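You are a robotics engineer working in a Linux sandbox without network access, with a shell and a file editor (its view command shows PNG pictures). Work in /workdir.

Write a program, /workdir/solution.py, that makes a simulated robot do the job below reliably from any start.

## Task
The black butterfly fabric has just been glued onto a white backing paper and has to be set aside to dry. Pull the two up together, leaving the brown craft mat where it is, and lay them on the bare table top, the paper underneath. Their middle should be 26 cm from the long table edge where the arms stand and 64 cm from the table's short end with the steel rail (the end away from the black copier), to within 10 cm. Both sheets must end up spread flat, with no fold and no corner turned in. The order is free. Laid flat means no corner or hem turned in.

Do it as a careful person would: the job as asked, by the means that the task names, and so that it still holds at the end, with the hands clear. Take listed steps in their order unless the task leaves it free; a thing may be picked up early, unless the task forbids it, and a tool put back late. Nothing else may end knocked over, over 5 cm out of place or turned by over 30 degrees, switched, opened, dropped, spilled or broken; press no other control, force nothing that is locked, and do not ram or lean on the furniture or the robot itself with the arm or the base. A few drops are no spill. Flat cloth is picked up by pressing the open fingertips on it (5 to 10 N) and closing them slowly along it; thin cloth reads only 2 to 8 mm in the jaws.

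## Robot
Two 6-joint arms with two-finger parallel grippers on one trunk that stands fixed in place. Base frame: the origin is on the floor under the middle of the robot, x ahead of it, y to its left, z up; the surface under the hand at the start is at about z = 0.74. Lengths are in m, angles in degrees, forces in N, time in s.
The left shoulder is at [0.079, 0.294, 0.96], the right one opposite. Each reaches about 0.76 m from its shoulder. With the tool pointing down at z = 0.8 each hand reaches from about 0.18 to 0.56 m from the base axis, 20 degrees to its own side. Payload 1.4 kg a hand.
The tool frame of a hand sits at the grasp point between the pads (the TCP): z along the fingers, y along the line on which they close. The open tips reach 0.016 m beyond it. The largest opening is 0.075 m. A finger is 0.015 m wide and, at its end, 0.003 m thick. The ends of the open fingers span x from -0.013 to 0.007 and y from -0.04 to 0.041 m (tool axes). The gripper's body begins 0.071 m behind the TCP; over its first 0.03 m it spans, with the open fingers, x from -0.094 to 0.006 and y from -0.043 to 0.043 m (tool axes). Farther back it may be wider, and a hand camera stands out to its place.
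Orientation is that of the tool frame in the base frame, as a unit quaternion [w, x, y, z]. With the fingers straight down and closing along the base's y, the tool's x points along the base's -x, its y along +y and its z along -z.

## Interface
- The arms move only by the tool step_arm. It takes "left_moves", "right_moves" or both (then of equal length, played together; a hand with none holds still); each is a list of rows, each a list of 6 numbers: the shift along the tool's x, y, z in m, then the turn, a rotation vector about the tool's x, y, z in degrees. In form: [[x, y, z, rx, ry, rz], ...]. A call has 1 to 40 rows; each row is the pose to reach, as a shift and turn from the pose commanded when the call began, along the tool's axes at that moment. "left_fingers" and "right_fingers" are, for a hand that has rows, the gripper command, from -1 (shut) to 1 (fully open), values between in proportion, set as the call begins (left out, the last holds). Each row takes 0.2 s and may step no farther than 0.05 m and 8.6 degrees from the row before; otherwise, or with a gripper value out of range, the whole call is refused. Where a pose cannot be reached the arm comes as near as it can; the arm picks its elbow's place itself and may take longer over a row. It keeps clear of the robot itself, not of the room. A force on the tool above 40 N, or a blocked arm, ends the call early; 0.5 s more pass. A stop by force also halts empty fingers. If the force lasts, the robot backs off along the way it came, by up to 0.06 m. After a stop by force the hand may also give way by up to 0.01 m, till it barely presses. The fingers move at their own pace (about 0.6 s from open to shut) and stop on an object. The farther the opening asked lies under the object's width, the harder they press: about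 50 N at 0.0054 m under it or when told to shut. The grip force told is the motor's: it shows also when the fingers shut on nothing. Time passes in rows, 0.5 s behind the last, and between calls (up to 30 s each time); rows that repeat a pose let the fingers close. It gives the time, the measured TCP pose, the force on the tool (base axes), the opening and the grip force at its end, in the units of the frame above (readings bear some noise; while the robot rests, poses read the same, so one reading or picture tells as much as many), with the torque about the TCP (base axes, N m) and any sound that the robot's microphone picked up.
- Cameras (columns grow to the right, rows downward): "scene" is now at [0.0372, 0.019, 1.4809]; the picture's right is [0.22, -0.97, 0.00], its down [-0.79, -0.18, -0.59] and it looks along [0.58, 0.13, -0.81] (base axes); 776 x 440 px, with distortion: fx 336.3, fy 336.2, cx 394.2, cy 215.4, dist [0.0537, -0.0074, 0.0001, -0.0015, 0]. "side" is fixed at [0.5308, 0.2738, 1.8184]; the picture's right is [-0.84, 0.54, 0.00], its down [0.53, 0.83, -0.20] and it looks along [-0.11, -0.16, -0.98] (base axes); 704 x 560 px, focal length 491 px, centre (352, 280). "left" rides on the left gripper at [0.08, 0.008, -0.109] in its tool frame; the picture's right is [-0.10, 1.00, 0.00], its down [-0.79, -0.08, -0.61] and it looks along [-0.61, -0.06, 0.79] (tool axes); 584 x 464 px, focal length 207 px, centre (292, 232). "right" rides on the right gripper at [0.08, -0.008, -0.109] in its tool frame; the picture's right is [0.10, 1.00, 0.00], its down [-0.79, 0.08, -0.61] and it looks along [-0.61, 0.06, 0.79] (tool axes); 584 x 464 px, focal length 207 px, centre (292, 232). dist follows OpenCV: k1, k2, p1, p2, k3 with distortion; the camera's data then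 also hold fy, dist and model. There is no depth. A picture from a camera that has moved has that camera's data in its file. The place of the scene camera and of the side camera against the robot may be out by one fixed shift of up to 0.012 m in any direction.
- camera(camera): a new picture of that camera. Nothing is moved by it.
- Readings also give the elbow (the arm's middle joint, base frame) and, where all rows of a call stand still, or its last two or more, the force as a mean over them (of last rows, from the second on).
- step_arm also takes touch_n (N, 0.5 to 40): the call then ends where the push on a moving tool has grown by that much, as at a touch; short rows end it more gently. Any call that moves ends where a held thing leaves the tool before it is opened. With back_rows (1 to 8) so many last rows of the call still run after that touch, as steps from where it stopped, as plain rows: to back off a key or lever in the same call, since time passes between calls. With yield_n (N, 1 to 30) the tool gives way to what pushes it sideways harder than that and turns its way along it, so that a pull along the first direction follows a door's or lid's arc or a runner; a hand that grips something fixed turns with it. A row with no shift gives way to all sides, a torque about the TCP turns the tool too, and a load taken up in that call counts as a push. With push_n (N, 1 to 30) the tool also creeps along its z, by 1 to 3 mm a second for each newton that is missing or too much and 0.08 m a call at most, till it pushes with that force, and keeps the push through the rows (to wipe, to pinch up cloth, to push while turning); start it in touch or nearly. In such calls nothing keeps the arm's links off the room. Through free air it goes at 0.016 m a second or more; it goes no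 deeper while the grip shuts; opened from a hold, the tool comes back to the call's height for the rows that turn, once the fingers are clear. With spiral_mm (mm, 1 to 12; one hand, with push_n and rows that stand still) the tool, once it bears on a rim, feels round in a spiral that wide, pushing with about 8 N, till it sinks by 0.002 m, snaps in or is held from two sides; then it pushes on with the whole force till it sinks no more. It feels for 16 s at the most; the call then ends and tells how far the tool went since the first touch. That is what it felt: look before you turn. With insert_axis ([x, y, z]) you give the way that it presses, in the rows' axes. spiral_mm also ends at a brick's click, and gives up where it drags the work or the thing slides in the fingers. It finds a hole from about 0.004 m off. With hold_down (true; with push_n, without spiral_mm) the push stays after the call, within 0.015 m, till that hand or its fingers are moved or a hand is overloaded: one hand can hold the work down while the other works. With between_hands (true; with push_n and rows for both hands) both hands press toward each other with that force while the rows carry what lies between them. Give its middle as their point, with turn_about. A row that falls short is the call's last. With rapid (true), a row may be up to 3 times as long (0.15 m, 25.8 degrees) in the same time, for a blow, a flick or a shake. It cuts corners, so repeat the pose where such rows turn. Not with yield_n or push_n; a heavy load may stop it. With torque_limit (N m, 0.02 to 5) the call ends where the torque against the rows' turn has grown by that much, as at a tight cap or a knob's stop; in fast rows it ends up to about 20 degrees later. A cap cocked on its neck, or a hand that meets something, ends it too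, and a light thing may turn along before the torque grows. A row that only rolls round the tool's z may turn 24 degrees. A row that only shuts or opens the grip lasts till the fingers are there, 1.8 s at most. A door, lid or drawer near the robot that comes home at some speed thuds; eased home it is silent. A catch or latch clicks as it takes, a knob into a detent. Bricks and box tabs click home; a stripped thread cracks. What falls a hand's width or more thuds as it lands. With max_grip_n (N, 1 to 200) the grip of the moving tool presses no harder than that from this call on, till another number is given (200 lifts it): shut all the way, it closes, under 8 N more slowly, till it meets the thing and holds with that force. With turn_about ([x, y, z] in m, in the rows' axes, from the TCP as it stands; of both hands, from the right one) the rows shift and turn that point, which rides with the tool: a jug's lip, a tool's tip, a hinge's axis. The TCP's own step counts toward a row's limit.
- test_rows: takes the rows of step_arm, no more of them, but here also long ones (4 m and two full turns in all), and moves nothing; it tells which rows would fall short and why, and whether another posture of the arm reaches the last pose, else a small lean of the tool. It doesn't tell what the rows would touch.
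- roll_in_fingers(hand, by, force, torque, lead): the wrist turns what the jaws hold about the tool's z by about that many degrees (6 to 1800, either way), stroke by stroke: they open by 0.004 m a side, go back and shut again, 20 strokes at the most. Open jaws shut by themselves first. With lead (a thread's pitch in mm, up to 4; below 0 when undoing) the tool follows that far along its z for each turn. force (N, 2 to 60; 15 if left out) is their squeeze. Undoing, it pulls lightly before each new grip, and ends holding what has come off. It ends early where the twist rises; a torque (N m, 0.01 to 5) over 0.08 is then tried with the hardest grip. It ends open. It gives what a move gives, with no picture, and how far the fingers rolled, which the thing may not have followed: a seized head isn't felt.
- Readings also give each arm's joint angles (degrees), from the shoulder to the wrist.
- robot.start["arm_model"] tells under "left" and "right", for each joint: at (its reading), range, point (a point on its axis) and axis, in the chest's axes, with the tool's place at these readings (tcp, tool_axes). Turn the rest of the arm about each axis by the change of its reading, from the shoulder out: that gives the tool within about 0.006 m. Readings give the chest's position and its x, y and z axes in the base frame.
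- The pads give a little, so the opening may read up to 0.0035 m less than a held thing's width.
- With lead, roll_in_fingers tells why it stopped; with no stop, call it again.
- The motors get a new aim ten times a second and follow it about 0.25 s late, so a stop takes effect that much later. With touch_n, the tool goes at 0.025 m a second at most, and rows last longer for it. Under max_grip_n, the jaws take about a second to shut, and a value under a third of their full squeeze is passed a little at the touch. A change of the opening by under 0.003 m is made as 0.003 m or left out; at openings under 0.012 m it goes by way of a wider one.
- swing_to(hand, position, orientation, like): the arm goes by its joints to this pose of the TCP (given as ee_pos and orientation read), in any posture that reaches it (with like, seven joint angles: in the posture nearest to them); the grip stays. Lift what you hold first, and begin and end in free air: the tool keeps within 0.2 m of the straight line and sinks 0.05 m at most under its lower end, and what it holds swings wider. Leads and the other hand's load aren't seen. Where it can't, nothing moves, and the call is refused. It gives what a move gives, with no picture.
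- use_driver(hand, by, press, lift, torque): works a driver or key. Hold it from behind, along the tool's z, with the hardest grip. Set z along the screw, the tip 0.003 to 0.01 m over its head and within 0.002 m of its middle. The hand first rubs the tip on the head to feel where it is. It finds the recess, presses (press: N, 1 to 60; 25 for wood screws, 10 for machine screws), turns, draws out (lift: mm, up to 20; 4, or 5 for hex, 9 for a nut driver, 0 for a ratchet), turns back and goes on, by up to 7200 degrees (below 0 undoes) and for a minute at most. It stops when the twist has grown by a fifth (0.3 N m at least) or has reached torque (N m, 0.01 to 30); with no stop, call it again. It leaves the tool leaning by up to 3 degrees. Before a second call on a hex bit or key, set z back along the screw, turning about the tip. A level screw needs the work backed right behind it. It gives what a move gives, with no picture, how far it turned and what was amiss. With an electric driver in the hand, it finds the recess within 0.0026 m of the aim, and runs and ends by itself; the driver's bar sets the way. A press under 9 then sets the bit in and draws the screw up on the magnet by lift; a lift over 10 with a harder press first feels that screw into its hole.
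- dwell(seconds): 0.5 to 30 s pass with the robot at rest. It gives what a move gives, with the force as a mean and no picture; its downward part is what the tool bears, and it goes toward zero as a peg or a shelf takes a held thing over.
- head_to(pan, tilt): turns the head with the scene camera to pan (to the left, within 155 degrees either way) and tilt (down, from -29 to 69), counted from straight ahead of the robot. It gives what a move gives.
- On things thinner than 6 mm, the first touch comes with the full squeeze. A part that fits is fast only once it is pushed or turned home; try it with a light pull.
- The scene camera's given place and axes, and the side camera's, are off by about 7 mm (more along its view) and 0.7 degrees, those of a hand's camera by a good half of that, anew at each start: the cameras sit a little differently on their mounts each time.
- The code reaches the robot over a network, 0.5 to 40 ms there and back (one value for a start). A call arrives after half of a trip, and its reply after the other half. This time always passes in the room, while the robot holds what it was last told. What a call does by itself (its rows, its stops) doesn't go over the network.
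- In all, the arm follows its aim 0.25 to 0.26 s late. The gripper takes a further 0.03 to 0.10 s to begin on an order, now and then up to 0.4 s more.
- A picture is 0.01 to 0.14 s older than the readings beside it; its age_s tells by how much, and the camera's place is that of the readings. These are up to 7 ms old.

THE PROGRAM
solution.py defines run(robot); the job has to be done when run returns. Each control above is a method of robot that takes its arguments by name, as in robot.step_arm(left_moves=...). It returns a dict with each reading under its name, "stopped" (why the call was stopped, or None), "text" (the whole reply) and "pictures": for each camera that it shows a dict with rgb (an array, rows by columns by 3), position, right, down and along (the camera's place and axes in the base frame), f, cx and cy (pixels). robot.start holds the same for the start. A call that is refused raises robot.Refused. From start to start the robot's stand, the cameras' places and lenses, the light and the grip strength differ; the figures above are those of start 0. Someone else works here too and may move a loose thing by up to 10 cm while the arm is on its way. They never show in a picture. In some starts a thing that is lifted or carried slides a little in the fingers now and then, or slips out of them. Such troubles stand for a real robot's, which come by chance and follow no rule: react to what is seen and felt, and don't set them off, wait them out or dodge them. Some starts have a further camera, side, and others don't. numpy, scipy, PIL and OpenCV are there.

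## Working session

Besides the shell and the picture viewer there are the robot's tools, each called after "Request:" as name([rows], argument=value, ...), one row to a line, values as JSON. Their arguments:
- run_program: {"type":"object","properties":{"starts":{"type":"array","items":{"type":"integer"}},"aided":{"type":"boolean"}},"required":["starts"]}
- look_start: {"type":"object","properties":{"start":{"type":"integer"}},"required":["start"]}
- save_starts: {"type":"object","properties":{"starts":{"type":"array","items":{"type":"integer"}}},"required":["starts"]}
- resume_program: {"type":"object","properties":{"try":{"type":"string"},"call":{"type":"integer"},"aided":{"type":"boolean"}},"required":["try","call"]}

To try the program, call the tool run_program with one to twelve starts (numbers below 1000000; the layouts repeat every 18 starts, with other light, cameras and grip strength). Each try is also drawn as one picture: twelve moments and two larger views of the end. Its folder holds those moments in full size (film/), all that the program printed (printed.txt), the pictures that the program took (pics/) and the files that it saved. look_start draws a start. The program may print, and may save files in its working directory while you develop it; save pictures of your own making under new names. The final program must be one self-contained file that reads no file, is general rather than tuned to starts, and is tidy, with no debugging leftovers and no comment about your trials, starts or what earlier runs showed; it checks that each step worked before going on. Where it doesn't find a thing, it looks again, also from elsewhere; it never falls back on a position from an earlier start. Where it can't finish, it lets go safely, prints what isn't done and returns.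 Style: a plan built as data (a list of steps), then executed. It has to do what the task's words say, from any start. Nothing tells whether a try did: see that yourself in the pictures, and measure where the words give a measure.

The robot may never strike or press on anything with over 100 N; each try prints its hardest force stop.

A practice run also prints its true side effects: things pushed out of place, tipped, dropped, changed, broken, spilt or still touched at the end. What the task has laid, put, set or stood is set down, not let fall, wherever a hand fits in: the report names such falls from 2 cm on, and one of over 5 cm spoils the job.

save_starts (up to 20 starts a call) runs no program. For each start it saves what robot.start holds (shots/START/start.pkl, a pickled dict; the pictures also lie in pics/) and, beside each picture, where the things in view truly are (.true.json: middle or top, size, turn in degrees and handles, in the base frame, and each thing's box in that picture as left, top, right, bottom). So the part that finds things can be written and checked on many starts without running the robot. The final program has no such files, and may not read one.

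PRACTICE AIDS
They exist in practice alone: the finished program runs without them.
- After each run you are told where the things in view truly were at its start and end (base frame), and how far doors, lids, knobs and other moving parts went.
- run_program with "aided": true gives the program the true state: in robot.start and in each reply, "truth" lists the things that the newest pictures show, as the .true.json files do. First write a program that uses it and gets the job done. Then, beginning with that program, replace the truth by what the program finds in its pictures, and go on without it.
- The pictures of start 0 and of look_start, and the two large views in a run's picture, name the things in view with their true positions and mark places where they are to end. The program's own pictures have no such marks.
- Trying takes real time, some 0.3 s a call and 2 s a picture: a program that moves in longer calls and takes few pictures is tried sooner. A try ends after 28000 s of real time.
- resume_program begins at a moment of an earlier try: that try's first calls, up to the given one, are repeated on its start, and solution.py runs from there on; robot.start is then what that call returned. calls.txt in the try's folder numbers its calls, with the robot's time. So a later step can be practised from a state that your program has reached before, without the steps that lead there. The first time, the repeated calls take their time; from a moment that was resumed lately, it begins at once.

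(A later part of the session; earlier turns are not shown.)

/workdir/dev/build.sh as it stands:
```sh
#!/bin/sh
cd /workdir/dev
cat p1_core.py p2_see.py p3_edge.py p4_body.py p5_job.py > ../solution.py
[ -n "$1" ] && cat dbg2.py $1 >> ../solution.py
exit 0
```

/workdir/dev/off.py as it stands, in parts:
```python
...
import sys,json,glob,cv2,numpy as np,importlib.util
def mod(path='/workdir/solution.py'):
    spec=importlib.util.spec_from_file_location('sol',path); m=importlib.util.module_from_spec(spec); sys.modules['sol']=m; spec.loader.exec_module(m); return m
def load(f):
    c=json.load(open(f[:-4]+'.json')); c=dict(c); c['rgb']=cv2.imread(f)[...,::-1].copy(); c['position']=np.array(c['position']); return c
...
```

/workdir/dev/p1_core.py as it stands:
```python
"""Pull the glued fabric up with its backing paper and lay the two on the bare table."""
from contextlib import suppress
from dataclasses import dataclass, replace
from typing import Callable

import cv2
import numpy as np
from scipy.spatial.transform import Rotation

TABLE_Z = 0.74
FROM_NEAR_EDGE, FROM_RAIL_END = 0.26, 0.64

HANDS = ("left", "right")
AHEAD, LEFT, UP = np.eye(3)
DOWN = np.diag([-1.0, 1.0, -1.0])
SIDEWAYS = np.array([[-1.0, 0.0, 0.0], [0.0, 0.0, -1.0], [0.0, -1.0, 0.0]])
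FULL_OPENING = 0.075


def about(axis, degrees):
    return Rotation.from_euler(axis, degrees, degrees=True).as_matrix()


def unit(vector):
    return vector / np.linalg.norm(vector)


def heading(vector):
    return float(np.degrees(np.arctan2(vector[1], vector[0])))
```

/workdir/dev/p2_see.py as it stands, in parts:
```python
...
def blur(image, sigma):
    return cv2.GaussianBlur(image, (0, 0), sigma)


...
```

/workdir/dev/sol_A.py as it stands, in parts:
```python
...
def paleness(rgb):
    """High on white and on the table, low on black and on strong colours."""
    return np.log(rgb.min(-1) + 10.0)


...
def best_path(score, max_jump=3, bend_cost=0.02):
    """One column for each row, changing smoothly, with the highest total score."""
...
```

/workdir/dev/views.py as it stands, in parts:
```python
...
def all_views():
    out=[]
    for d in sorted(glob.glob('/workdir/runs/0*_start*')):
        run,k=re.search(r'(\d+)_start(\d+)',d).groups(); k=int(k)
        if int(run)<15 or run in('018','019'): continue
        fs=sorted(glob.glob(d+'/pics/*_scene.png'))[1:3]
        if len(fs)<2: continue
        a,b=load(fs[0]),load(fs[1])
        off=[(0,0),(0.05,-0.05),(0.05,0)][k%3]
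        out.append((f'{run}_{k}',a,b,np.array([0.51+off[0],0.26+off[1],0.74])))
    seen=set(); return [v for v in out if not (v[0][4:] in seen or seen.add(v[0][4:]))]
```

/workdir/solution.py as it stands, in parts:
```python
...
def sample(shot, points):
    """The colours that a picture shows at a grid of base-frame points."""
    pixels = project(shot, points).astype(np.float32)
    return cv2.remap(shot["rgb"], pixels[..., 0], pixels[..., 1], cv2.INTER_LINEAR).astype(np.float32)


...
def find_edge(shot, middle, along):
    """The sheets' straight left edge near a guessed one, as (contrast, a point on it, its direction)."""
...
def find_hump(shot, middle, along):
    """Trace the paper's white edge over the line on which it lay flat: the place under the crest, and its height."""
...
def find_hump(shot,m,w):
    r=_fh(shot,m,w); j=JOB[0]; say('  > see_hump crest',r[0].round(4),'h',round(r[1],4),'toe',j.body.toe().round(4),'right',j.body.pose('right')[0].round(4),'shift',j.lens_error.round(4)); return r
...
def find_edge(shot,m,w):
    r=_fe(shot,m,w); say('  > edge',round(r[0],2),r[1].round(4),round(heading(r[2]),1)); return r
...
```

View /workdir/dev/v.png

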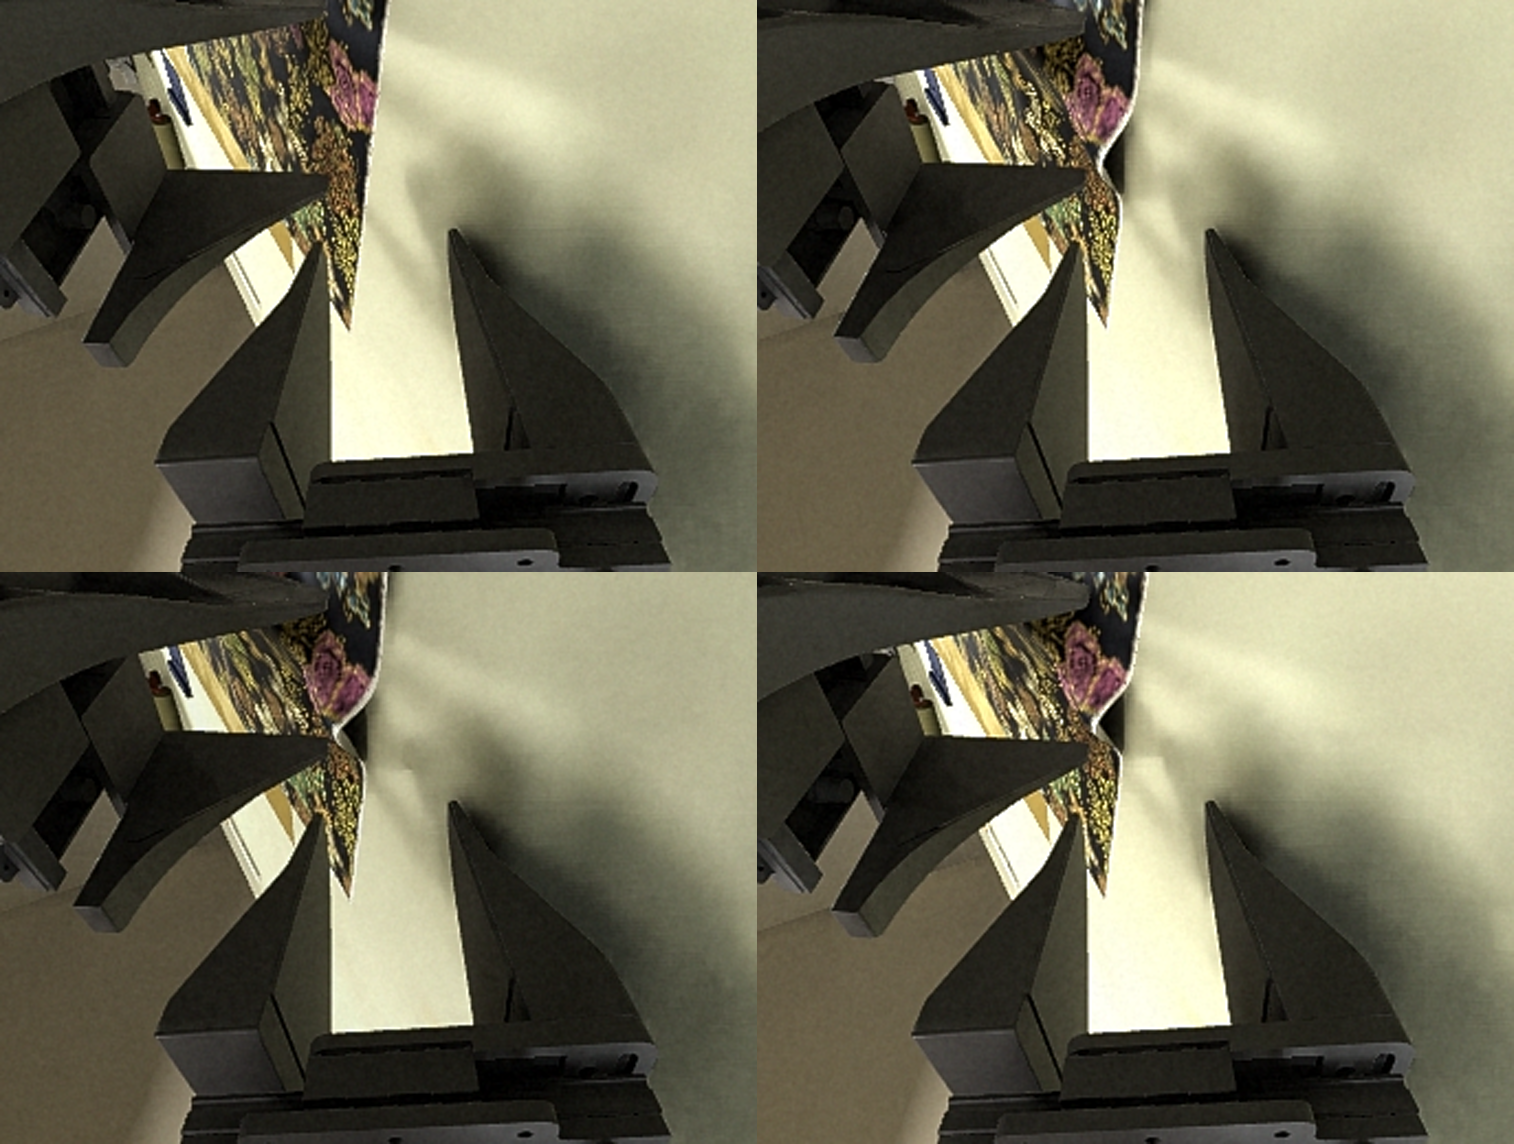

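```bash
cd /workdir; ls dev; ls runs | sed 's/_start.*//' | uniq -c; for r in 012 013 014 015 016 018 019 020 021 022; do echo $r $(ls runs/${r}_start*/x*raise_hump_left.png 2>/dev/null | wc -l) $(ls runs/${r}_start*/x*slip_finger_under_left.png 2>/dev/null | wc -l); done; python -c "
import json;d=json.load(open('/workdir/runs/022_start302/x07_raise_hump_left.json'));print({k:(v if k!='truth' else [t['name'] for t in v]) for k,v in d.items()})"
```

```text
build.sh
core.py
dbg.py
dbg2.py
e1.py
e10.py
e11.py
e12.py
e13.py
e14.py
e15.py
e2.py
e3.py
e4.py
e5.py
e6.py
e7.py
e8.py
e9.py
edge.py
edge2.py
fake.py
fake2.py
grid.py
grid2.py
k2.py
k3.py
k4.py
k5.py
k6.py
k7.py
k8.py
k9.py
kin.py
lev.py
lib.py
mat.py
mont.py
off.py
p1_core.py
p2_see.bak
p2_see.py
p3_edge.py
p4_body.bak
p4_body.py
p5_job.bak
p5_job.py
pr.sh
sh.sh
sol_A.py
summ.py
t_edge.py
t_edge2.py
t_end.py
t_end2.py
t_goal.py
t_hump.py
t_see.py
v.png
v15.py
v16.py
v17.py
views.py
vis.py
      1 002
      1 003
      1 004
      1 005
      1 006
      1 007
      1 008
      1 009
      1 010
      4 011
      6 012
      6 013
      6 014
      8 015
      8 016
      8 017
      1 018
      1 019
      7 020
      8 021
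      8 022
012 0 0
013 0 0
014 0 0
015 11 14
016 16 24
018 0 0
019 0 0
020 16 19
021 24 24
022 23 21
{'position': [0.3675, 0.2668, 0.8184], 'right': [-0.0725, 0.4776, -0.8756], 'down': [0.5708, 0.7398, 0.3563], 'along': [0.8179, -0.4739, -0.3263], 'f': 207.0, 'cx': 292.0, 'cy': 232.0, 'age_s': 0.04, 'level': 0.7439783794975201, 'lens_error': [0.0, -0.0013666666666666827, -0.0004999999999999866], 'crest': None, 'edge_way': [0.9980094359162726, -0.0630647748119617, 0.0], 'edge': [0.4712293291503832, 0.14776544426408023, 0.74], 'away': [0.999942253964772, -0.010746568561712168, 0.0], 'left_ee_pos': [0.4771, 0.2003, 0.7715], 'left_orientation': [0.086, -0.15, 0.846, -0.505], 'left_ft_force': [-0.2, 1.1, 3.0], 'left_ft_torque': [0.11, 0.06, -0.01], 'left_grip_width': 0.04, 'left_grip_force': 0.1, 'left_joint angles': [-7.4, 53.1, 0.0, 103.0, 2.4, 30.8, 25.0], 'left_elbow': [0.289, 0.3299, 1.119], 'right_ee_pos': [0.4788, 0.1053, 0.7646], 'right_orientation': [0.2, -0.667, 0.674, 0.246], 'right_ft_force': [0.8, -0.3, 12.3], 'right_ft_torque': [-0.15, 0.12, 0.01], 'right_grip_width': 0.0653, 'right_grip_force': 1.1, 'right_joint angles': [38.4, 73.0, 0.0, 41.1, 43.8, 59.7, -44.9], 'right_elbow': [0.2731, -0.131, 1.037], 'left_mean force': [-0.68, 0.95, 3.13], 'right_mean force': [1.28, -0.24, 12.79], 'truth': ['backing paper', 'craft table gluing end', 'butterfly fabric', 'craft mat']}
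```

```bash
cd /workdir/dev; cat t_hump.py; cat t_edge2.py | head -50; ls ../runs/017_start100/pics | tr '\n' ' '; ls ../runs/014_start*/ | head -40 | tr '\n' ' '
```

```text
import sys,glob; sys.path.insert(0,'/workdir/dev')
exec(open('/workdir/dev/t_see.py').read().split("if __name__")[0]); exec(open('/workdir/dev/p3_edge.py').read()); exec(open('/workdir/dev/p4_body.py').read())
from PIL import Image
def pose(c,h):
    w,x,y,z=c[h+'_orientation']; return np.array(c[h+'_ee_pos']),Rotation.from_quat([x,y,z,w]).as_matrix()
def expected(c):
    left=np.cross(UP,c['away']); e=c['edge']+0.01*left; e=e+((pose(c,'right')[0]-e)@c['away'])*c['away']; e[2]=c['level']+0.002; return e
if __name__=='__main__':
  DBG=[]
  for s in sys.argv[2:]:
    d=f'/workdir/runs/{sys.argv[1]}_start{s}/'
    c=load(sorted(glob.glob(d+'x??_set*_left.png'))[0]); sh=lens_error(c,pose(c,'left'),0.04)
    def get(f):
        c=load(f); c['position']=c['position']+pose(c,'left')[1]@sh; return c
    c=get(glob.glob(d+'x*_after-set*_left.png')[0]); e=expected(c); k,m,way=find_edge(c,e,c['away'])
    t=f'{s} lens {(sh*1000).round(1)} {(lens_error(load(glob.glob(d+"x*_after-set*_left.png")[0]),pose(c,"left"),0.04)*1000).round(1)} con {k:.2f}'
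    for f in sorted(glob.glob(d+'x??_raise*_left.png')):
        cr,h=find_hump(get(f),m,way); t+=f' | {((cr-e)*1000)[:2].round()} h {h*1000:.1f}'
        cv2.putText(DBG[-1],s,(3,15),0,0.5,(255,0,255))
    print(t)
  while len(DBG)%4: DBG.append(DBG[0]*0)
  Image.fromarray(np.vstack([np.hstack(DBG[i:i+4]) for i in range(0,len(DBG),4)])).save('/tmp/m.png')
import sys,glob,re; sys.path.insert(0,'/workdir/dev')
exec(open('/workdir/dev/core.py').read()); exec(open('/workdir/dev/edge2.py').read())
import vis
from PIL import Image
def pose(c):
    w,x,y,z=c['left_orientation']; return np.array(c['left_ee_pos']),Rotation.from_quat([x,y,z,w]).as_matrix()
rows=[]
for s in (0,1,2,4,5,9):
    d=f'/workdir/runs/014_start{s}/'
    log=open(d+'log.txt').read()
    c=vis.load(glob.glob(d+'x*_above_left.png')[0]); shift=camera_shift(c,pose(c),0.03)
    E=[np.array(m.split(),float) for m in re.findall(r'edge \w+ \[([^\]]*)\]',log)]
    z0=E[0][2]; row=[]
    C=[t for t in c['truth'] if t['name']=='backing paper'][0]['own_corners']; mid=np.mean(C[:2],0)+[0.005,0.015,0]; mid[2]=z0
    for t in ('hump','aim','in'):
        c=vis.load(sorted(glob.glob(d+f'x*_{t}_left.png'))[-1]); p,R=pose(c); c['position']=c['position']+R@shift
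        dbg=[]
        if t!='in':
            con,m,e=edge_line(c,mid,np.array([1.,0,0])); r=edge_profile(c,m,e,dbg)
            print(s,t,shift.round(4),r[0].round(4),round(heading(r[1]),1),round(r[2],4),round(con,2))
            row.append(cv2.resize(dbg[0],(520,200)))
        if t!='hump':
            im=vis.ortho(c,mid[0]-0.04,mid[0]+0.06,mid[1]-0.05,mid[1]+0.05,0.0005,z0)
            px=lambda q:(int((mid[1]+0.05-q[1])/0.0005),int((mid[0]+0.06-q[0])/0.0005))
            a=p+R@[0.007,0.018,0.016]; b_=p+R@[-0.013,0.018,0.016]
            im=(255*(im/255.)**0.7).astype(np.uint8)
            cv2.line(im,px(a),px(b_),(255,0,0),1); cv2.circle(im,px(r[0]),2,(0,255,255),-1); cv2.line(im,px(r[0]-0.05*r[1]),px(r[0]+0.05*r[1]),(0,255,255),1)
            row.append(im)
    rows.append(np.hstack(row))
Image.fromarray(np.vstack(rows)).save('/tmp/m.png')
000_left.json 000_left.png 000_right.json 000_right.png 000_scene.json 000_scene.png 000_side.json 000_side.png 003_scene.json 003_scene.png 005_scene.json 005_scene.png 009_scene.json 009_scene.png 016_scene.json 016_scene.png 019_scene.json 019_scene.png 020_left.json 020_left.png 031_left.json 031_left.png 033_left.json 033_left.png 037_left.json 037_left.png 039_left.json 039_left.png 058_scene.json 058_scene.png ../runs/014_start0/: calls.txt film film.png log.txt pics printed.txt solution.py x00_end_scene.json x00_end_scene.png x01_clear_scene.json x01_clear_scene.png x02_hover_scene.json x02_hover_scene.png x03_slid_scene.json x03_slid_scene.png x04_ready_scene.json x04_ready_scene.png x05_above_left.json x05_above_left.png x05_above_scene.json x05_above_scene.png x06_hump_left.json x06_hump_left.png x07_aim_left.json x07_aim_left.png x08_in_left.json x08_in_left.png x08_in_scene.json x08_in_scene.png x09_free_left.json x09_free_left.png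 x09_free_scene.json x09_free_scene.png x10_raised_left.json x10_raised_left.png x10_raised_scene.json x10_raised_scene.png x11_closed_left.json x11_closed_left.png 
```

```bash
cd /workdir/dev; cat > hs.py <<'E'
"""Hump pictures with the line on which they were traced, and the true top of the paper."""
import glob,json,os,pickle,re,numpy as np,cv2
from off import mod,load
m=mod('/workdir/solution.py')
def pose(c,h):
    w,x,y,z=c[h+'_orientation']; return np.array(c[h+'_ee_pos']),m.Rotation.from_quat([x,y,z,w]).as_matrix()
def build():
    out=[]
    for d in sorted(glob.glob('/workdir/runs/0*_start*')):
        if int(d.split('/')[-1][:3])<15: continue
        last=-9; edge=None
        for f in sorted(glob.glob(d+'/x*_raise_hump_left.png')+glob.glob(d+'/x??_slip_finger_under_left.png')):
            c=load(f); n=int(os.path.basename(f)[1:3])
            if c.get('lens_error') is None or c.get('level') is None: continue
            c['position']=c['position']+pose(c,'left')[1]@np.array(c['lens_error'])
            top=[t['top_z'] for t in c['truth'] or [] if t['name']=='backing paper']; top=top[0]-0.74 if top else np.nan
            name=d.split('/')[-1].replace('_start','_')+f'_{n}'
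            if 'raise' in f and n!=last+1:
                away=np.array(c['away']); e=np.array(c['edge'])+0.01*np.cross(m.UP,away); e=e+((pose(c,'right')[0]-e)@away)*away; e[2]=c['level']
                con,edge,way=m.find_edge(c,e,away); out.append(dict(name=name,kind='flat',shot=c,mid=edge,way=way,top=top))
            elif 'raise' in f: out.append(dict(name=name,kind='hump',shot=c,mid=edge,way=way,top=top))
            elif c.get('crest') is not None and edge is not None: out.append(dict(name=name,kind='near',shot=c,mid=np.array(c['crest']),way=way,top=top))
            last=n
    return out
def data(fresh=False):
    if fresh or not os.path.exists('/tmp/hs.pkl'): pickle.dump(build(),open('/tmp/hs.pkl','wb'))
    return pickle.load(open('/tmp/hs.pkl','rb'))
L,H=np.arange(-0.06,0.075,0.001),np.arange(-0.008,0.026,0.0005)
def strip(s): return m.sample(s['shot'],s['mid']+L[:,None,None]*s['way']+H[None,:,None]*m.UP)
def sheet(items,paths,file,cols=5):
    ims=[]
    for s,ps in zip(items,paths):
        im=cv2.resize((255*(strip(s)/255)**0.7).astype(np.uint8).transpose(1,0,2)[::-1],None,fx=2.4,fy=1.8,interpolation=cv2.INTER_LINEAR).copy()
        for p,col in zip(ps,((255,0,0),(0,255,255))):
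            for i in range(0,len(p),3): cv2.circle(im,(int(i*2.4+1),int((len(H)-0.5-p[i])*1.8)),1,col,-1)
        cv2.putText(im,f"{s['name']} {s['top']*1000:.0f}",(2,im.shape[0]-3),0,0.4,(255,0,255)); ims.append(np.pad(im,((0,3),(0,3),(0,0))))
    while len(ims)%cols: ims.append(ims[0]*0)
    cv2.imwrite(file,np.vstack([np.hstack(ims[i:i+cols]) for i in range(0,len(ims),cols)])[...,::-1])
if __name__=='__main__':
    D=data(True); P=[]; bp=m.best_path
    def rec(s): r=bp(s); P.append(r); return r
    m.best_path=rec
    for s in D: s['h']=m.find_hump(s['shot'],s['mid'],s['way'])[1]
    for k in ('flat','hump','near'):
        print(k,' '.join(f"{s['name']}:{s['h']*1000:.0f}/{s['top']*1000:.0f}" for s in D if s['kind']==k))
    I=[i for i,s in enumerate(D) if s['kind']=='hump']
    sheet([D[i] for i in I],[[P[i]] for i in I],'/workdir/dev/v.png')
E
./build.sh; python hs.py
```

```text
flat 016_0_6:1/0 016_1_6:1/1 016_10_6:1/0 016_11_6:0/1 016_15_6:1/0 016_2_6:1/0 016_5_6:1/0 016_7_6:2/1 020_13_10:1/0 020_3_6:1/1 020_3_14:1/1 020_4_6:1/0 020_5_6:1/0 020_8_6:1/1 020_9_6:1/2 020_9_13:1/2 021_11_6:1/0 021_200_6:1/0 021_201_6:1/0 021_202_6:1/0 021_203_6:1/0 021_204_6:1/0 021_204_14:1/0 021_204_22:1/0 021_5_6:1/0 021_9_6:1/0 021_9_13:1/0 022_201_6:1/0 022_204_6:1/0 022_300_6:1/0 022_301_6:1/0 022_302_6:1/0 022_302_13:3/3 022_302_20:4/4 022_303_6:1/1 022_304_6:1/0 022_305_6:1/0
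hump 016_0_7:12/12 016_1_7:13/13 016_10_7:13/12 016_11_7:11/11 016_15_7:14/21 016_2_7:10/12 016_5_7:14/13 016_7_7:14/12 020_13_11:16/14 020_3_7:11/13 020_3_15:13/12 020_4_7:13/12 020_5_7:10/12 020_8_7:12/11 020_9_7:13/12 020_9_14:16/13 021_11_7:13/11 021_200_7:16/15 021_201_7:11/11 021_202_7:15/14 021_203_7:15/13 021_204_7:1/0 021_204_8:1/0 021_204_15:1/0 021_204_16:4/3 021_204_23:11/11 021_5_7:11/10 021_9_7:13/11 021_9_14:15/13 022_201_7:11/11 022_204_7:14/12 022_300_7:13/13 022_301_7:13/13 022_302_7:5/13 022_302_8:4/18 022_302_14:4/19 022_302_15:4/23 022_302_21:4/19 022_302_22:6/23 022_303_7:10/14 022_304_7:15/14 022_305_7:12/11
near 016_0_8:11/12 016_0_9:11/12 016_1_8:13/13 016_1_9:16/13 016_10_8:13/12 016_10_9:14/12 016_11_8:11/11 016_11_9:13/11 016_15_8:14/19 016_15_9:15/19 016_2_8:10/12 016_2_9:10/12 016_5_8:14/13 016_5_9:15/13 016_7_8:13/12 016_7_9:13/12 020_13_12:16/14 020_13_13:17/14 020_3_16:13/12 020_3_17:13/12 020_4_8:13/12 020_4_9:14/12 020_5_8:10/12 020_5_9:10/12 020_8_8:12/11 020_8_9:12/11 020_9_15:16/13 020_9_16:15/13 021_11_8:13/12 021_11_9:15/12 021_200_8:16/15 021_200_9:17/15 021_201_8:10/11 021_201_9:10/11 021_202_8:16/14 021_202_9:14/14 021_203_8:13/13 021_203_9:13/13 021_204_24:11/11 021_204_25:11/11 021_5_8:11/10 021_5_9:12/10 021_9_15:15/13 021_9_16:14/13 022_201_8:10/11 022_201_9:10/11 022_204_8:13/12 022_204_9:13/12 022_300_8:13/13 022_300_9:13/13 022_301_8:14/13 022_301_9:14/13 022_303_8:10/14 022_303_9:11/14 022_304_8:14/14 022_304_9:16/14 022_305_8:12/11 022_305_9:12/11
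```

View /workdir/dev/v.png

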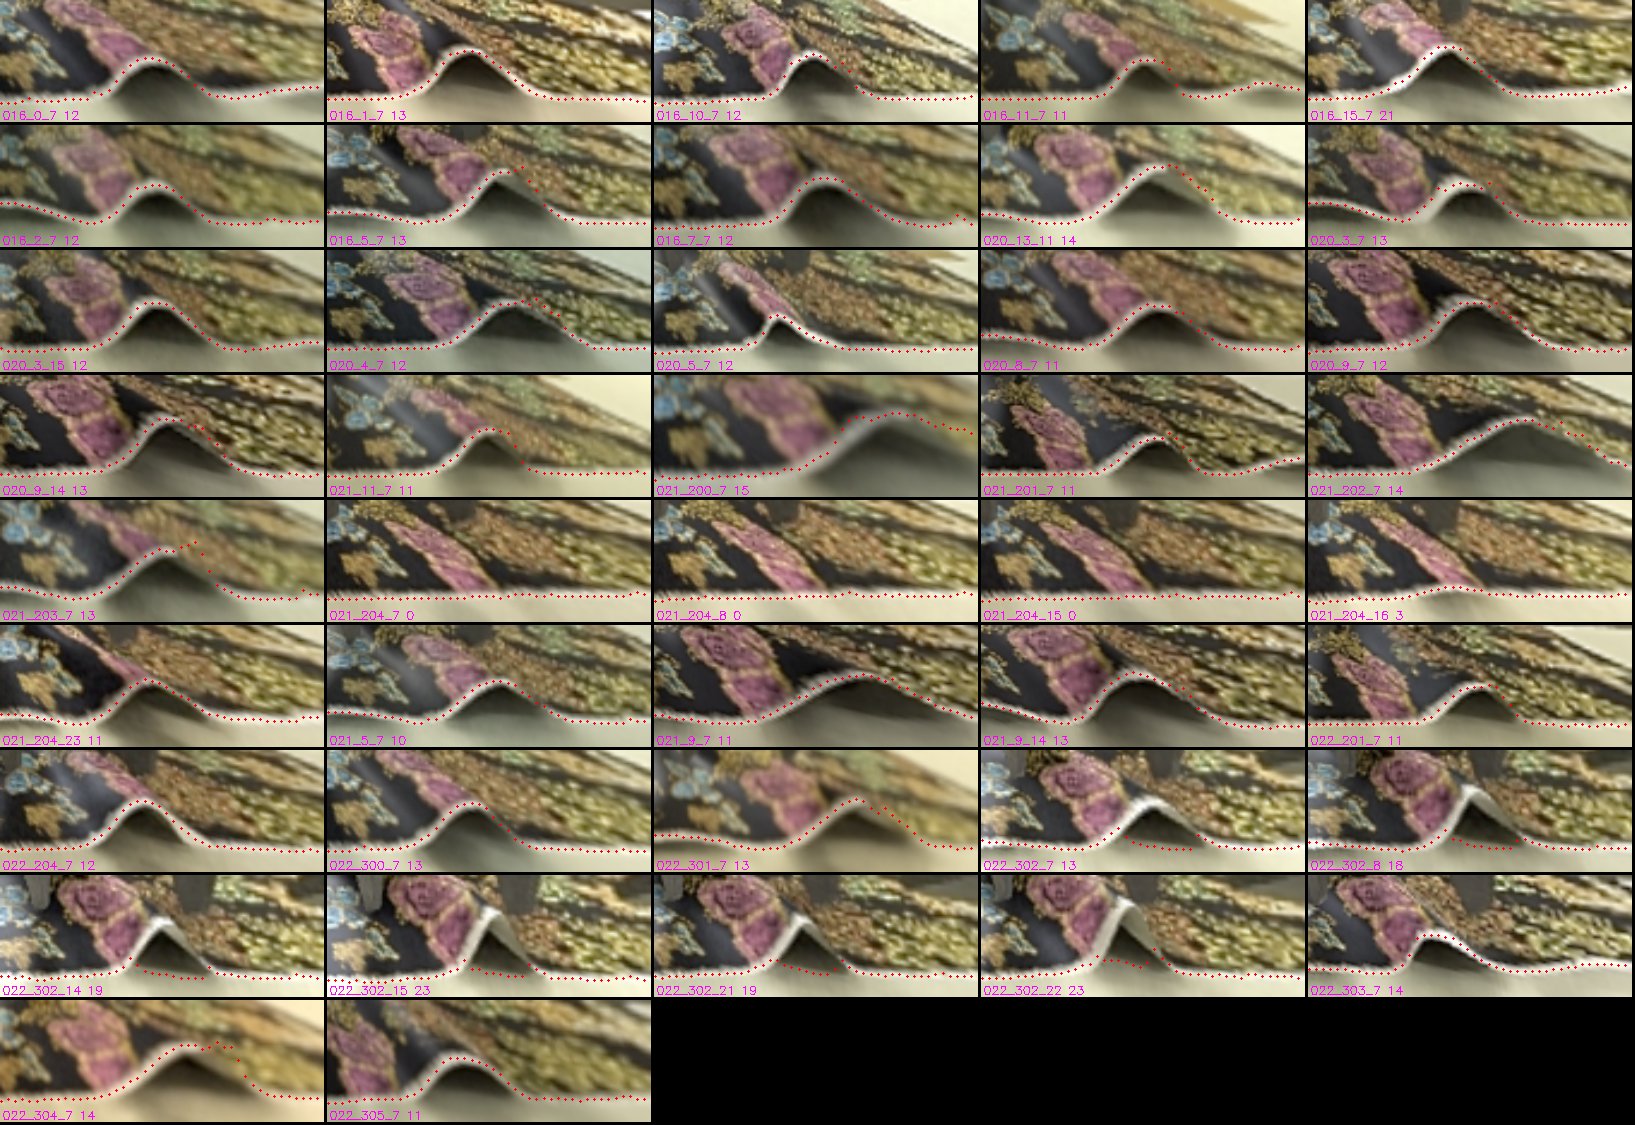

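```bash
cd /workdir/dev; cat > h2.py <<'E'
import sys,numpy as np,cv2
from hs import *
def colourful(rgb):
    tint=np.log(rgb+10.0); tint-=tint.mean(-1,keepdims=True)
    table=np.median(tint[:,:8],(0,1))
    share=np.clip(tint@table/(table@table+1e-6),-0.3,1.1)
    return np.linalg.norm(tint-share[...,None]*table,axis=-1)
if __name__=='__main__':
    D=[s for s in data() if s['kind']=='hump']; ims=[]
    for s in D:
        c=colourful(m.blur(strip(s),0.7)); ims.append(np.pad(cv2.resize(np.clip(c*1000,0,255).astype(np.uint8).T[::-1],None,fx=2.4,fy=1.8),((0,3),(0,3)),constant_values=128))
    while len(ims)%5: ims.append(ims[0]*0)
    cv2.imwrite('v.png',np.vstack([np.hstack(ims[i:i+5]) for i in range(0,len(ims),5)]))
E
python h2.py
```

```text
(no output)
```

View /workdir/dev/v.png

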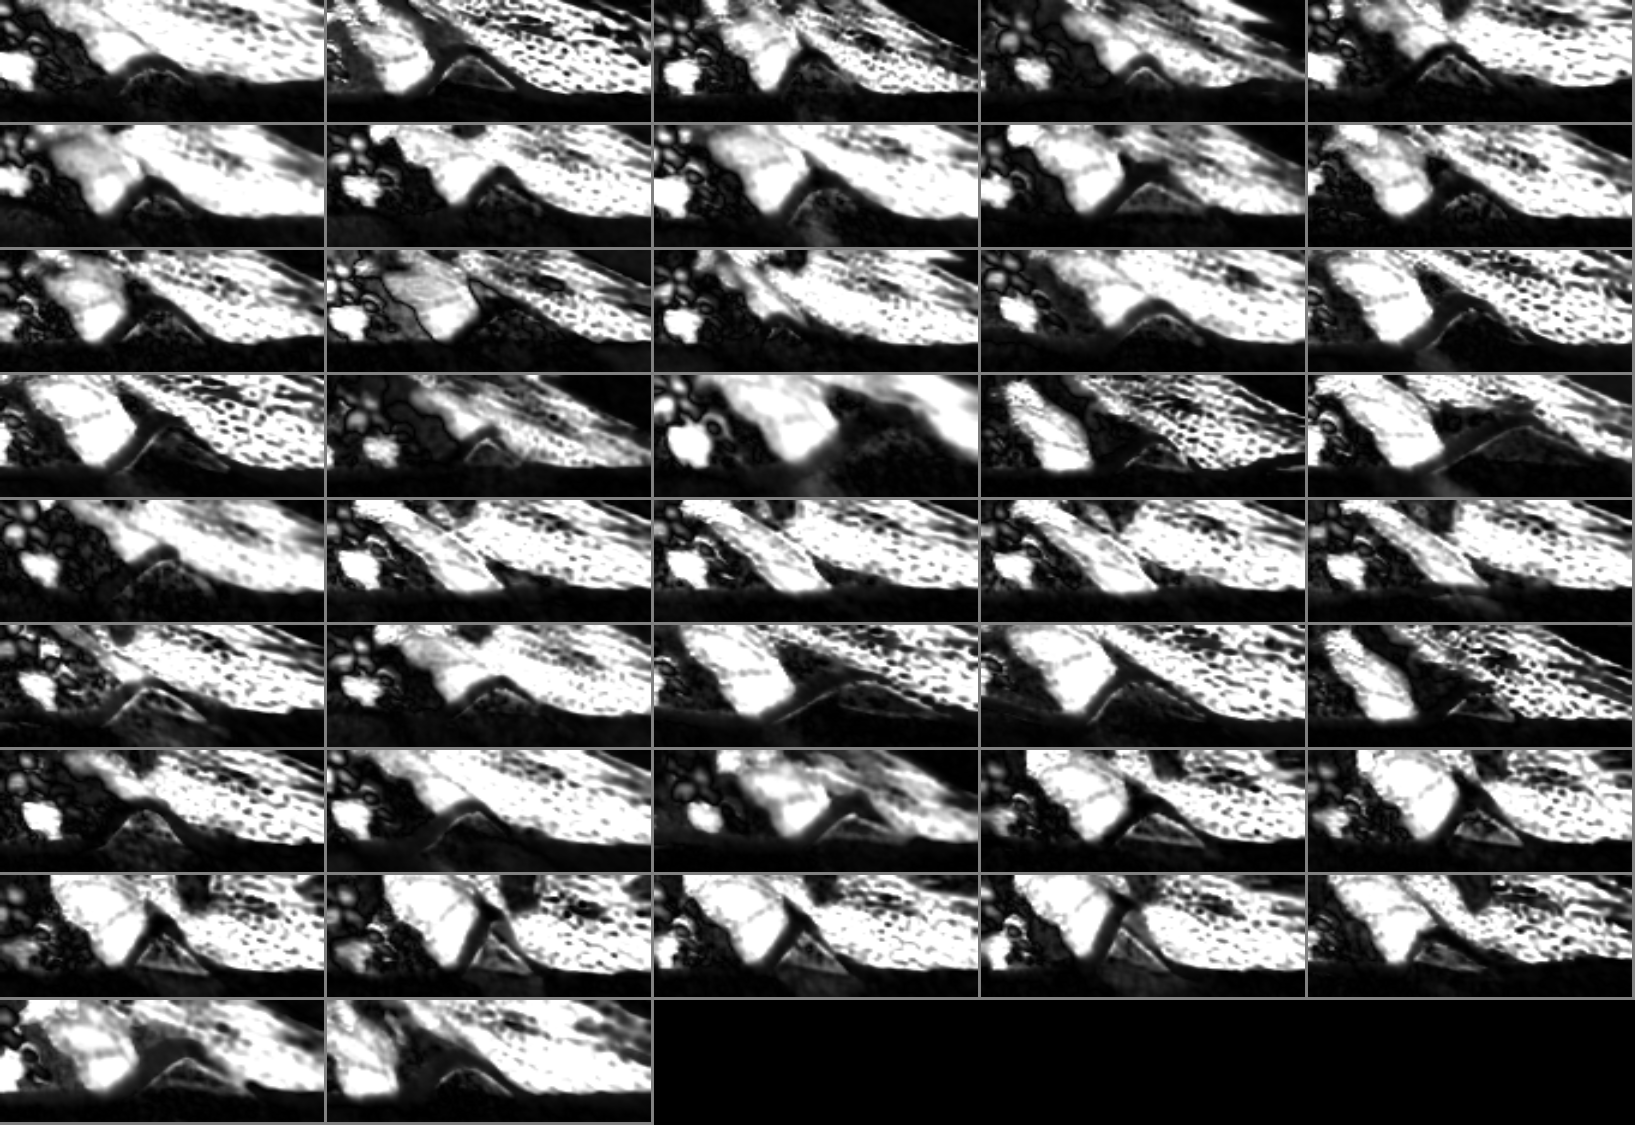

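```bash
cd /workdir/dev; cat > h3.py <<'E'
import sys,itertools,numpy as np,cv2
from hs import *
def colourful(rgb,off=30):
    tint=np.log(rgb+off); tint-=tint.mean(-1,keepdims=True)
    table=np.median(tint[:,:8],(0,1))
    share=np.clip(tint@table/(table@table+1e-6),-0.3,1.1)
    return np.linalg.norm(tint-share[...,None]*table,axis=-1)
def old(rgb):
    pale = m.blur(m.paleness(rgb), 0.7)
    above, below = np.roll(pale, -4, 1), np.roll(pale, 4, 1)
    score = np.clip(pale - above, 0, 0.8) + 2 * np.clip(pale - np.maximum(above, below), 0, 0.4)
    outlines = np.clip(pale[:, :-3] - pale[:, 3:] - 0.45, 0, 0.4)
    score -= 0.8 * np.pad(outlines.cumsum(1), ((0, 0), (5, 0)))[:, :-2]
    score[:, :4] = score[:, -4:] = -1
    return m.best_path(score)
def new(rgb,k=3,lam=1.0,mu=0.15,out=0.0,jump=4,bend=0.015,t=0.08,sp=5):
    rgb=m.blur(rgb,0.7); col=colourful(rgb)
    white=m.paleness(rgb)-k*col
    above,below=np.roll(white,-sp,1),np.roll(white,sp,1)
    score=np.clip(white-above,0,0.8)+2*np.clip(white-np.maximum(above,below),0,0.4)
    score-=lam*np.clip(col-t,0,0.15).cumsum(1)
    if out:
        outlines = np.clip(white[:, :-3] - white[:, 3:] - 0.45, 0, 0.4)
        score -= out * np.pad(outlines.cumsum(1), ((0, 0), (5, 0)))[:, :-2]
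    if mu:
        w=np.clip(white-np.median(white[:,:8])+0.5,0,0.4)*(np.clip(col-t,0,0.15).cumsum(1)<0.6)
        score+=mu*w.cumsum(1)
    score[:, :sp] = score[:, -sp:] = -9
    return m.best_path(score,jump,bend)
def result(path):
    trace = np.convolve(np.pad(H[path], 4, "edge"), np.ones(9) / 9, "valid")
    rise = trace - np.percentile(trace, 15)
    peak = np.argmax(rise * np.exp(-(L / 0.08) ** 2))
    stretch = np.cumsum(rise < 0.6 * rise[peak])
    return L[stretch == stretch[peak]].mean()*1000, rise[peak]*1000, np.percentile(trace, 15)*1000
def vary(im,rng):
    im=m.blur(im,rng.uniform(0.3,1.5))*rng.uniform(0.6,1.3)*rng.uniform(0.9,1.1,3)
    g=im.mean(-1,keepdims=True); im=g+(im-g)*rng.uniform(0.7,1.2)
    im=255*(np.clip(im,0,255)/255)**rng.uniform(0.85,1.25)
    return np.clip(im+m.blur(rng.normal(0,rng.uniform(2,12),im.shape),1.0),0,255).astype(np.float32)
if __name__=='__main__':
    D=data(); S=[strip(s) for s in D]; rng=np.random.default_rng(0); V=[[vary(s,rng) for _ in range(2)] for s in S]
    ref=[result(new(s)) for s in S]
    def ev(f,name):
        R=np.array([result(f(s)) for s in S]); top=np.array([s['top']*1000 for s in D]); hump=top>6
        bad=[D[i]['name'] for i in range(len(D)) if (hump[i] and R[i,1]<8.5) or (not hump[i] and R[i,1]>6)]
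        RV=np.array([[result(f(v)) for v in vs] for vs in V]); dx=abs(RV[...,0]-R[:,None,0])[hump]
        miss=(RV[hump][...,1]<7).sum(); false=(RV[~hump][...,1]>7).sum()
        print(name,'bad',bad,'| varied: miss',miss,'false',false,'dx>3',(dx>3).sum(),'dx mean %.2f'%dx.mean(),'floor %.2f'%R[hump,2].mean())
    ev(old,'old')
    for kw in [{},dict(k=0),dict(k=1.5),dict(lam=0.5),dict(lam=2),dict(mu=0),dict(mu=0.3),dict(out=0.2),dict(sp=4),dict(sp=6),dict(jump=3,bend=0.02),dict(t=0.05),dict(mu=0,sp=6),dict(mu=0,k=1.5,sp=6)]:
        ev(lambda s:new(s,**kw),str(kw))
    I=[i for i,s in enumerate(D) if s['kind']=='hump']
    sheet([D[i] for i in I],[[new(S[i]),new(S[i],mu=0)] for i in I],'v.png')
E
time python h3.py
```

```text
old bad ['022_302_7', '022_302_8', '022_302_14', '022_302_15', '022_302_21', '022_302_22'] | varied: miss 11 false 0 dx>3 9 dx mean 0.86 floor -0.64
{} bad ['016_0_6', '016_1_6', '016_10_6', '016_11_6', '016_15_6', '016_7_6', '020_3_6', '020_3_14', '020_4_6', '020_8_6', '020_9_6', '020_9_13', '021_11_6', '021_200_6', '021_201_6', '021_202_6', '021_203_6', '021_204_6', '021_204_7', '021_204_8', '021_204_14', '021_204_15', '021_204_16', '021_204_22', '021_9_6', '021_9_13', '022_201_6', '022_204_6', '022_300_6', '022_301_6', '022_302_6', '022_302_13', '022_303_6', '022_304_6'] | varied: miss 0 false 50 dx>3 6 dx mean 1.17 floor -0.31
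{'k': 0} bad ['016_0_6', '016_1_6', '016_11_6', '016_15_6', '016_7_6', '020_3_6', '020_3_14', '020_9_6', '020_9_13', '021_11_6', '021_200_6', '021_201_6', '021_202_6', '021_203_6', '021_204_6', '021_204_7', '021_204_8', '021_204_14', '021_204_15', '021_204_16', '021_204_22', '021_9_6', '021_9_13', '022_201_6', '022_204_6', '022_300_6', '022_301_6', '022_302_6', '022_302_13', '022_303_6'] | varied: miss 0 false 46 dx>3 16 dx mean 1.43 floor -0.37
{'k': 1.5} bad ['016_0_6', '016_1_6', '016_11_6', '016_15_6', '016_7_6', '020_3_6', '020_3_14', '020_8_6', '020_9_6', '020_9_13', '021_11_6', '021_200_6', '021_201_6', '021_202_6', '021_203_6', '021_204_6', '021_204_7', '021_204_8', '021_204_14', '021_204_15', '021_204_16', '021_204_22', '021_9_6', '021_9_13', '022_201_6', '022_204_6', '022_300_6', '022_301_6', '022_302_6', '022_302_13', '022_303_6', '022_304_6'] | varied: miss 0 false 46 dx>3 11 dx mean 1.84 floor -0.36
{'lam': 0.5} bad ['016_0_6', '016_1_6', '016_10_6', '016_11_6', '016_15_6', '016_2_6', '016_5_6', '016_7_6', '020_13_10', '020_3_6', '020_3_14', '020_4_6', '020_8_6', '020_9_6', '020_9_13', '021_11_6', '021_200_6', '021_201_6', '021_202_6', '021_203_6', '021_204_6', '021_204_7', '021_204_8', '021_204_14', '021_204_15', '021_204_16', '021_204_22', '021_9_6', '021_9_13', '022_201_6', '022_204_6', '022_300_6', '022_301_6', '022_302_6', '022_302_13', '022_302_20', '022_303_6', '022_304_6', '022_305_6'] | varied: miss 0 false 68 dx>3 21 dx mean 5.02 floor -0.01
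{'lam': 2} bad ['016_0_6', '016_1_6', '016_11_6', '016_15_6', '016_7_6', '020_3_6', '020_3_14', '020_4_6', '020_8_6', '020_9_6', '020_9_13', '021_11_6', '021_200_6', '021_201_6', '021_202_6', '021_203_6', '021_204_6', '021_204_7', '021_204_8', '021_204_14', '021_204_15', '021_204_16', '021_204_22', '021_9_6', '021_9_13', '022_201_6', '022_204_6', '022_300_6', '022_301_6', '022_302_6', '022_302_13', '022_303_6', '022_304_6'] | varied: miss 0 false 45 dx>3 8 dx mean 1.19 floor -0.35
{'mu': 0} bad ['016_1_6', '020_3_6', '020_3_14', '020_4_6', '020_9_13', '021_201_6', '021_202_6', '021_204_8', '021_204_15', '021_9_6', '021_9_13', '022_201_6', '022_302_6', '022_303_6'] | varied: miss 0 false 31 dx>3 2 dx mean 0.41 floor -0.81
{'mu': 0.3} bad ['016_0_6', '016_1_6', '016_10_6', '016_11_6', '016_15_6', '016_5_6', '016_7_6', '020_3_6', '020_3_14', '020_4_6', '020_8_6', '020_9_6', '020_9_13', '021_11_6', '021_200_6', '021_201_6', '021_202_6', '021_203_6', '021_204_6', '021_204_7', '021_204_8', '021_204_14', '021_204_15', '021_204_16', '021_204_22', '021_5_6', '021_9_6', '021_9_13', '022_201_6', '022_204_6', '022_300_6', '022_301_6', '022_302_6', '022_302_13', '022_302_20', '022_303_6', '022_304_6'] | varied: miss 0 false 56 dx>3 22 dx mean 6.00 floor 0.41
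{'out': 0.2} bad [] | varied: miss 0 false 1 dx>3 7 dx mean 1.44 floor -0.42
{'sp': 4} bad ['016_0_6', '016_1_6', '016_10_6', '016_11_6', '016_15_6', '020_3_6', '020_3_14', '020_4_6', '020_8_6', '020_9_6', '020_9_13', '021_11_6', '021_201_6', '021_202_6', '021_203_6', '021_204_6', '021_204_7', '021_204_8', '021_204_14', '021_204_15', '021_204_16', '021_204_22', '021_9_6', '021_9_13', '022_201_6', '022_204_6', '022_300_6', '022_301_6', '022_302_6', '022_302_13', '022_303_6'] | varied: miss 0 false 42 dx>3 12 dx mean 1.71 floor -0.04
{'sp': 6} bad ['016_0_6', '016_1_6', '016_10_6', '016_11_6', '016_15_6', '016_7_6', '020_3_6', '020_3_14', '020_4_6', '020_8_6', '020_9_6', '020_9_13', '021_11_6', '021_200_6', '021_201_6', '021_202_6', '021_203_6', '021_204_6', '021_204_7', '021_204_8', '021_204_14', '021_204_15', '021_204_16', '021_204_22', '021_9_6', '021_9_13', '022_201_6', '022_204_6', '022_300_6', '022_301_6', '022_302_6', '022_302_13', '022_303_6', '022_304_6'] | varied: miss 0 false 55 dx>3 7 dx mean 1.70 floor -0.36
{'jump': 3, 'bend': 0.02} bad ['016_1_6', '016_10_6', '020_3_6', '020_3_14', '020_4_6', '020_9_6', '020_9_13', '021_201_6', '021_202_6', '021_204_6', '021_204_7', '021_204_8', '021_204_14', '021_204_15', '021_204_22', '021_9_6', '021_9_13', '022_201_6', '022_204_6', '022_301_6', '022_302_6', '022_302_13', '022_303_6'] | varied: miss 0 false 39 dx>3 6 dx mean 1.67 floor -0.35
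{'t': 0.05} bad ['016_0_6', '016_1_6', '016_11_6', '016_15_6', '016_7_6', '020_3_6', '020_3_14', '020_4_6', '020_8_6', '020_9_6', '020_9_13', '021_11_6', '021_200_6', '021_201_6', '021_202_6', '021_203_6', '021_204_6', '021_204_7', '021_204_8', '021_204_14', '021_204_15', '021_204_16', '021_204_22', '021_9_6', '021_9_13', '022_201_6', '022_204_6', '022_300_6', '022_301_6', '022_302_6', '022_302_13', '022_303_6'] | varied: miss 0 false 41 dx>3 7 dx mean 1.32 floor -0.37
{'mu': 0, 'sp': 6} bad ['016_1_6', '016_15_6', '020_3_6', '020_3_14', '020_4_6', '020_9_6', '020_9_13', '021_201_6', '021_202_6', '021_204_6', '021_204_14', '021_204_15', '021_9_6', '021_9_13', '022_201_6', '022_204_6', '022_302_6', '022_303_6'] | varied: miss 0 false 28 dx>3 1 dx mean 0.45 floor -0.90
{'mu': 0, 'k': 1.5, 'sp': 6} bad ['020_3_6', '020_3_14', '020_9_13', '021_9_6', '021_9_13', '022_201_6', '022_303_6'] | varied: miss 0 false 22 dx>3 7 dx mean 0.60 floor -0.88
real	0m47.243s
user	0m46.579s
sys	0m0.162s
```

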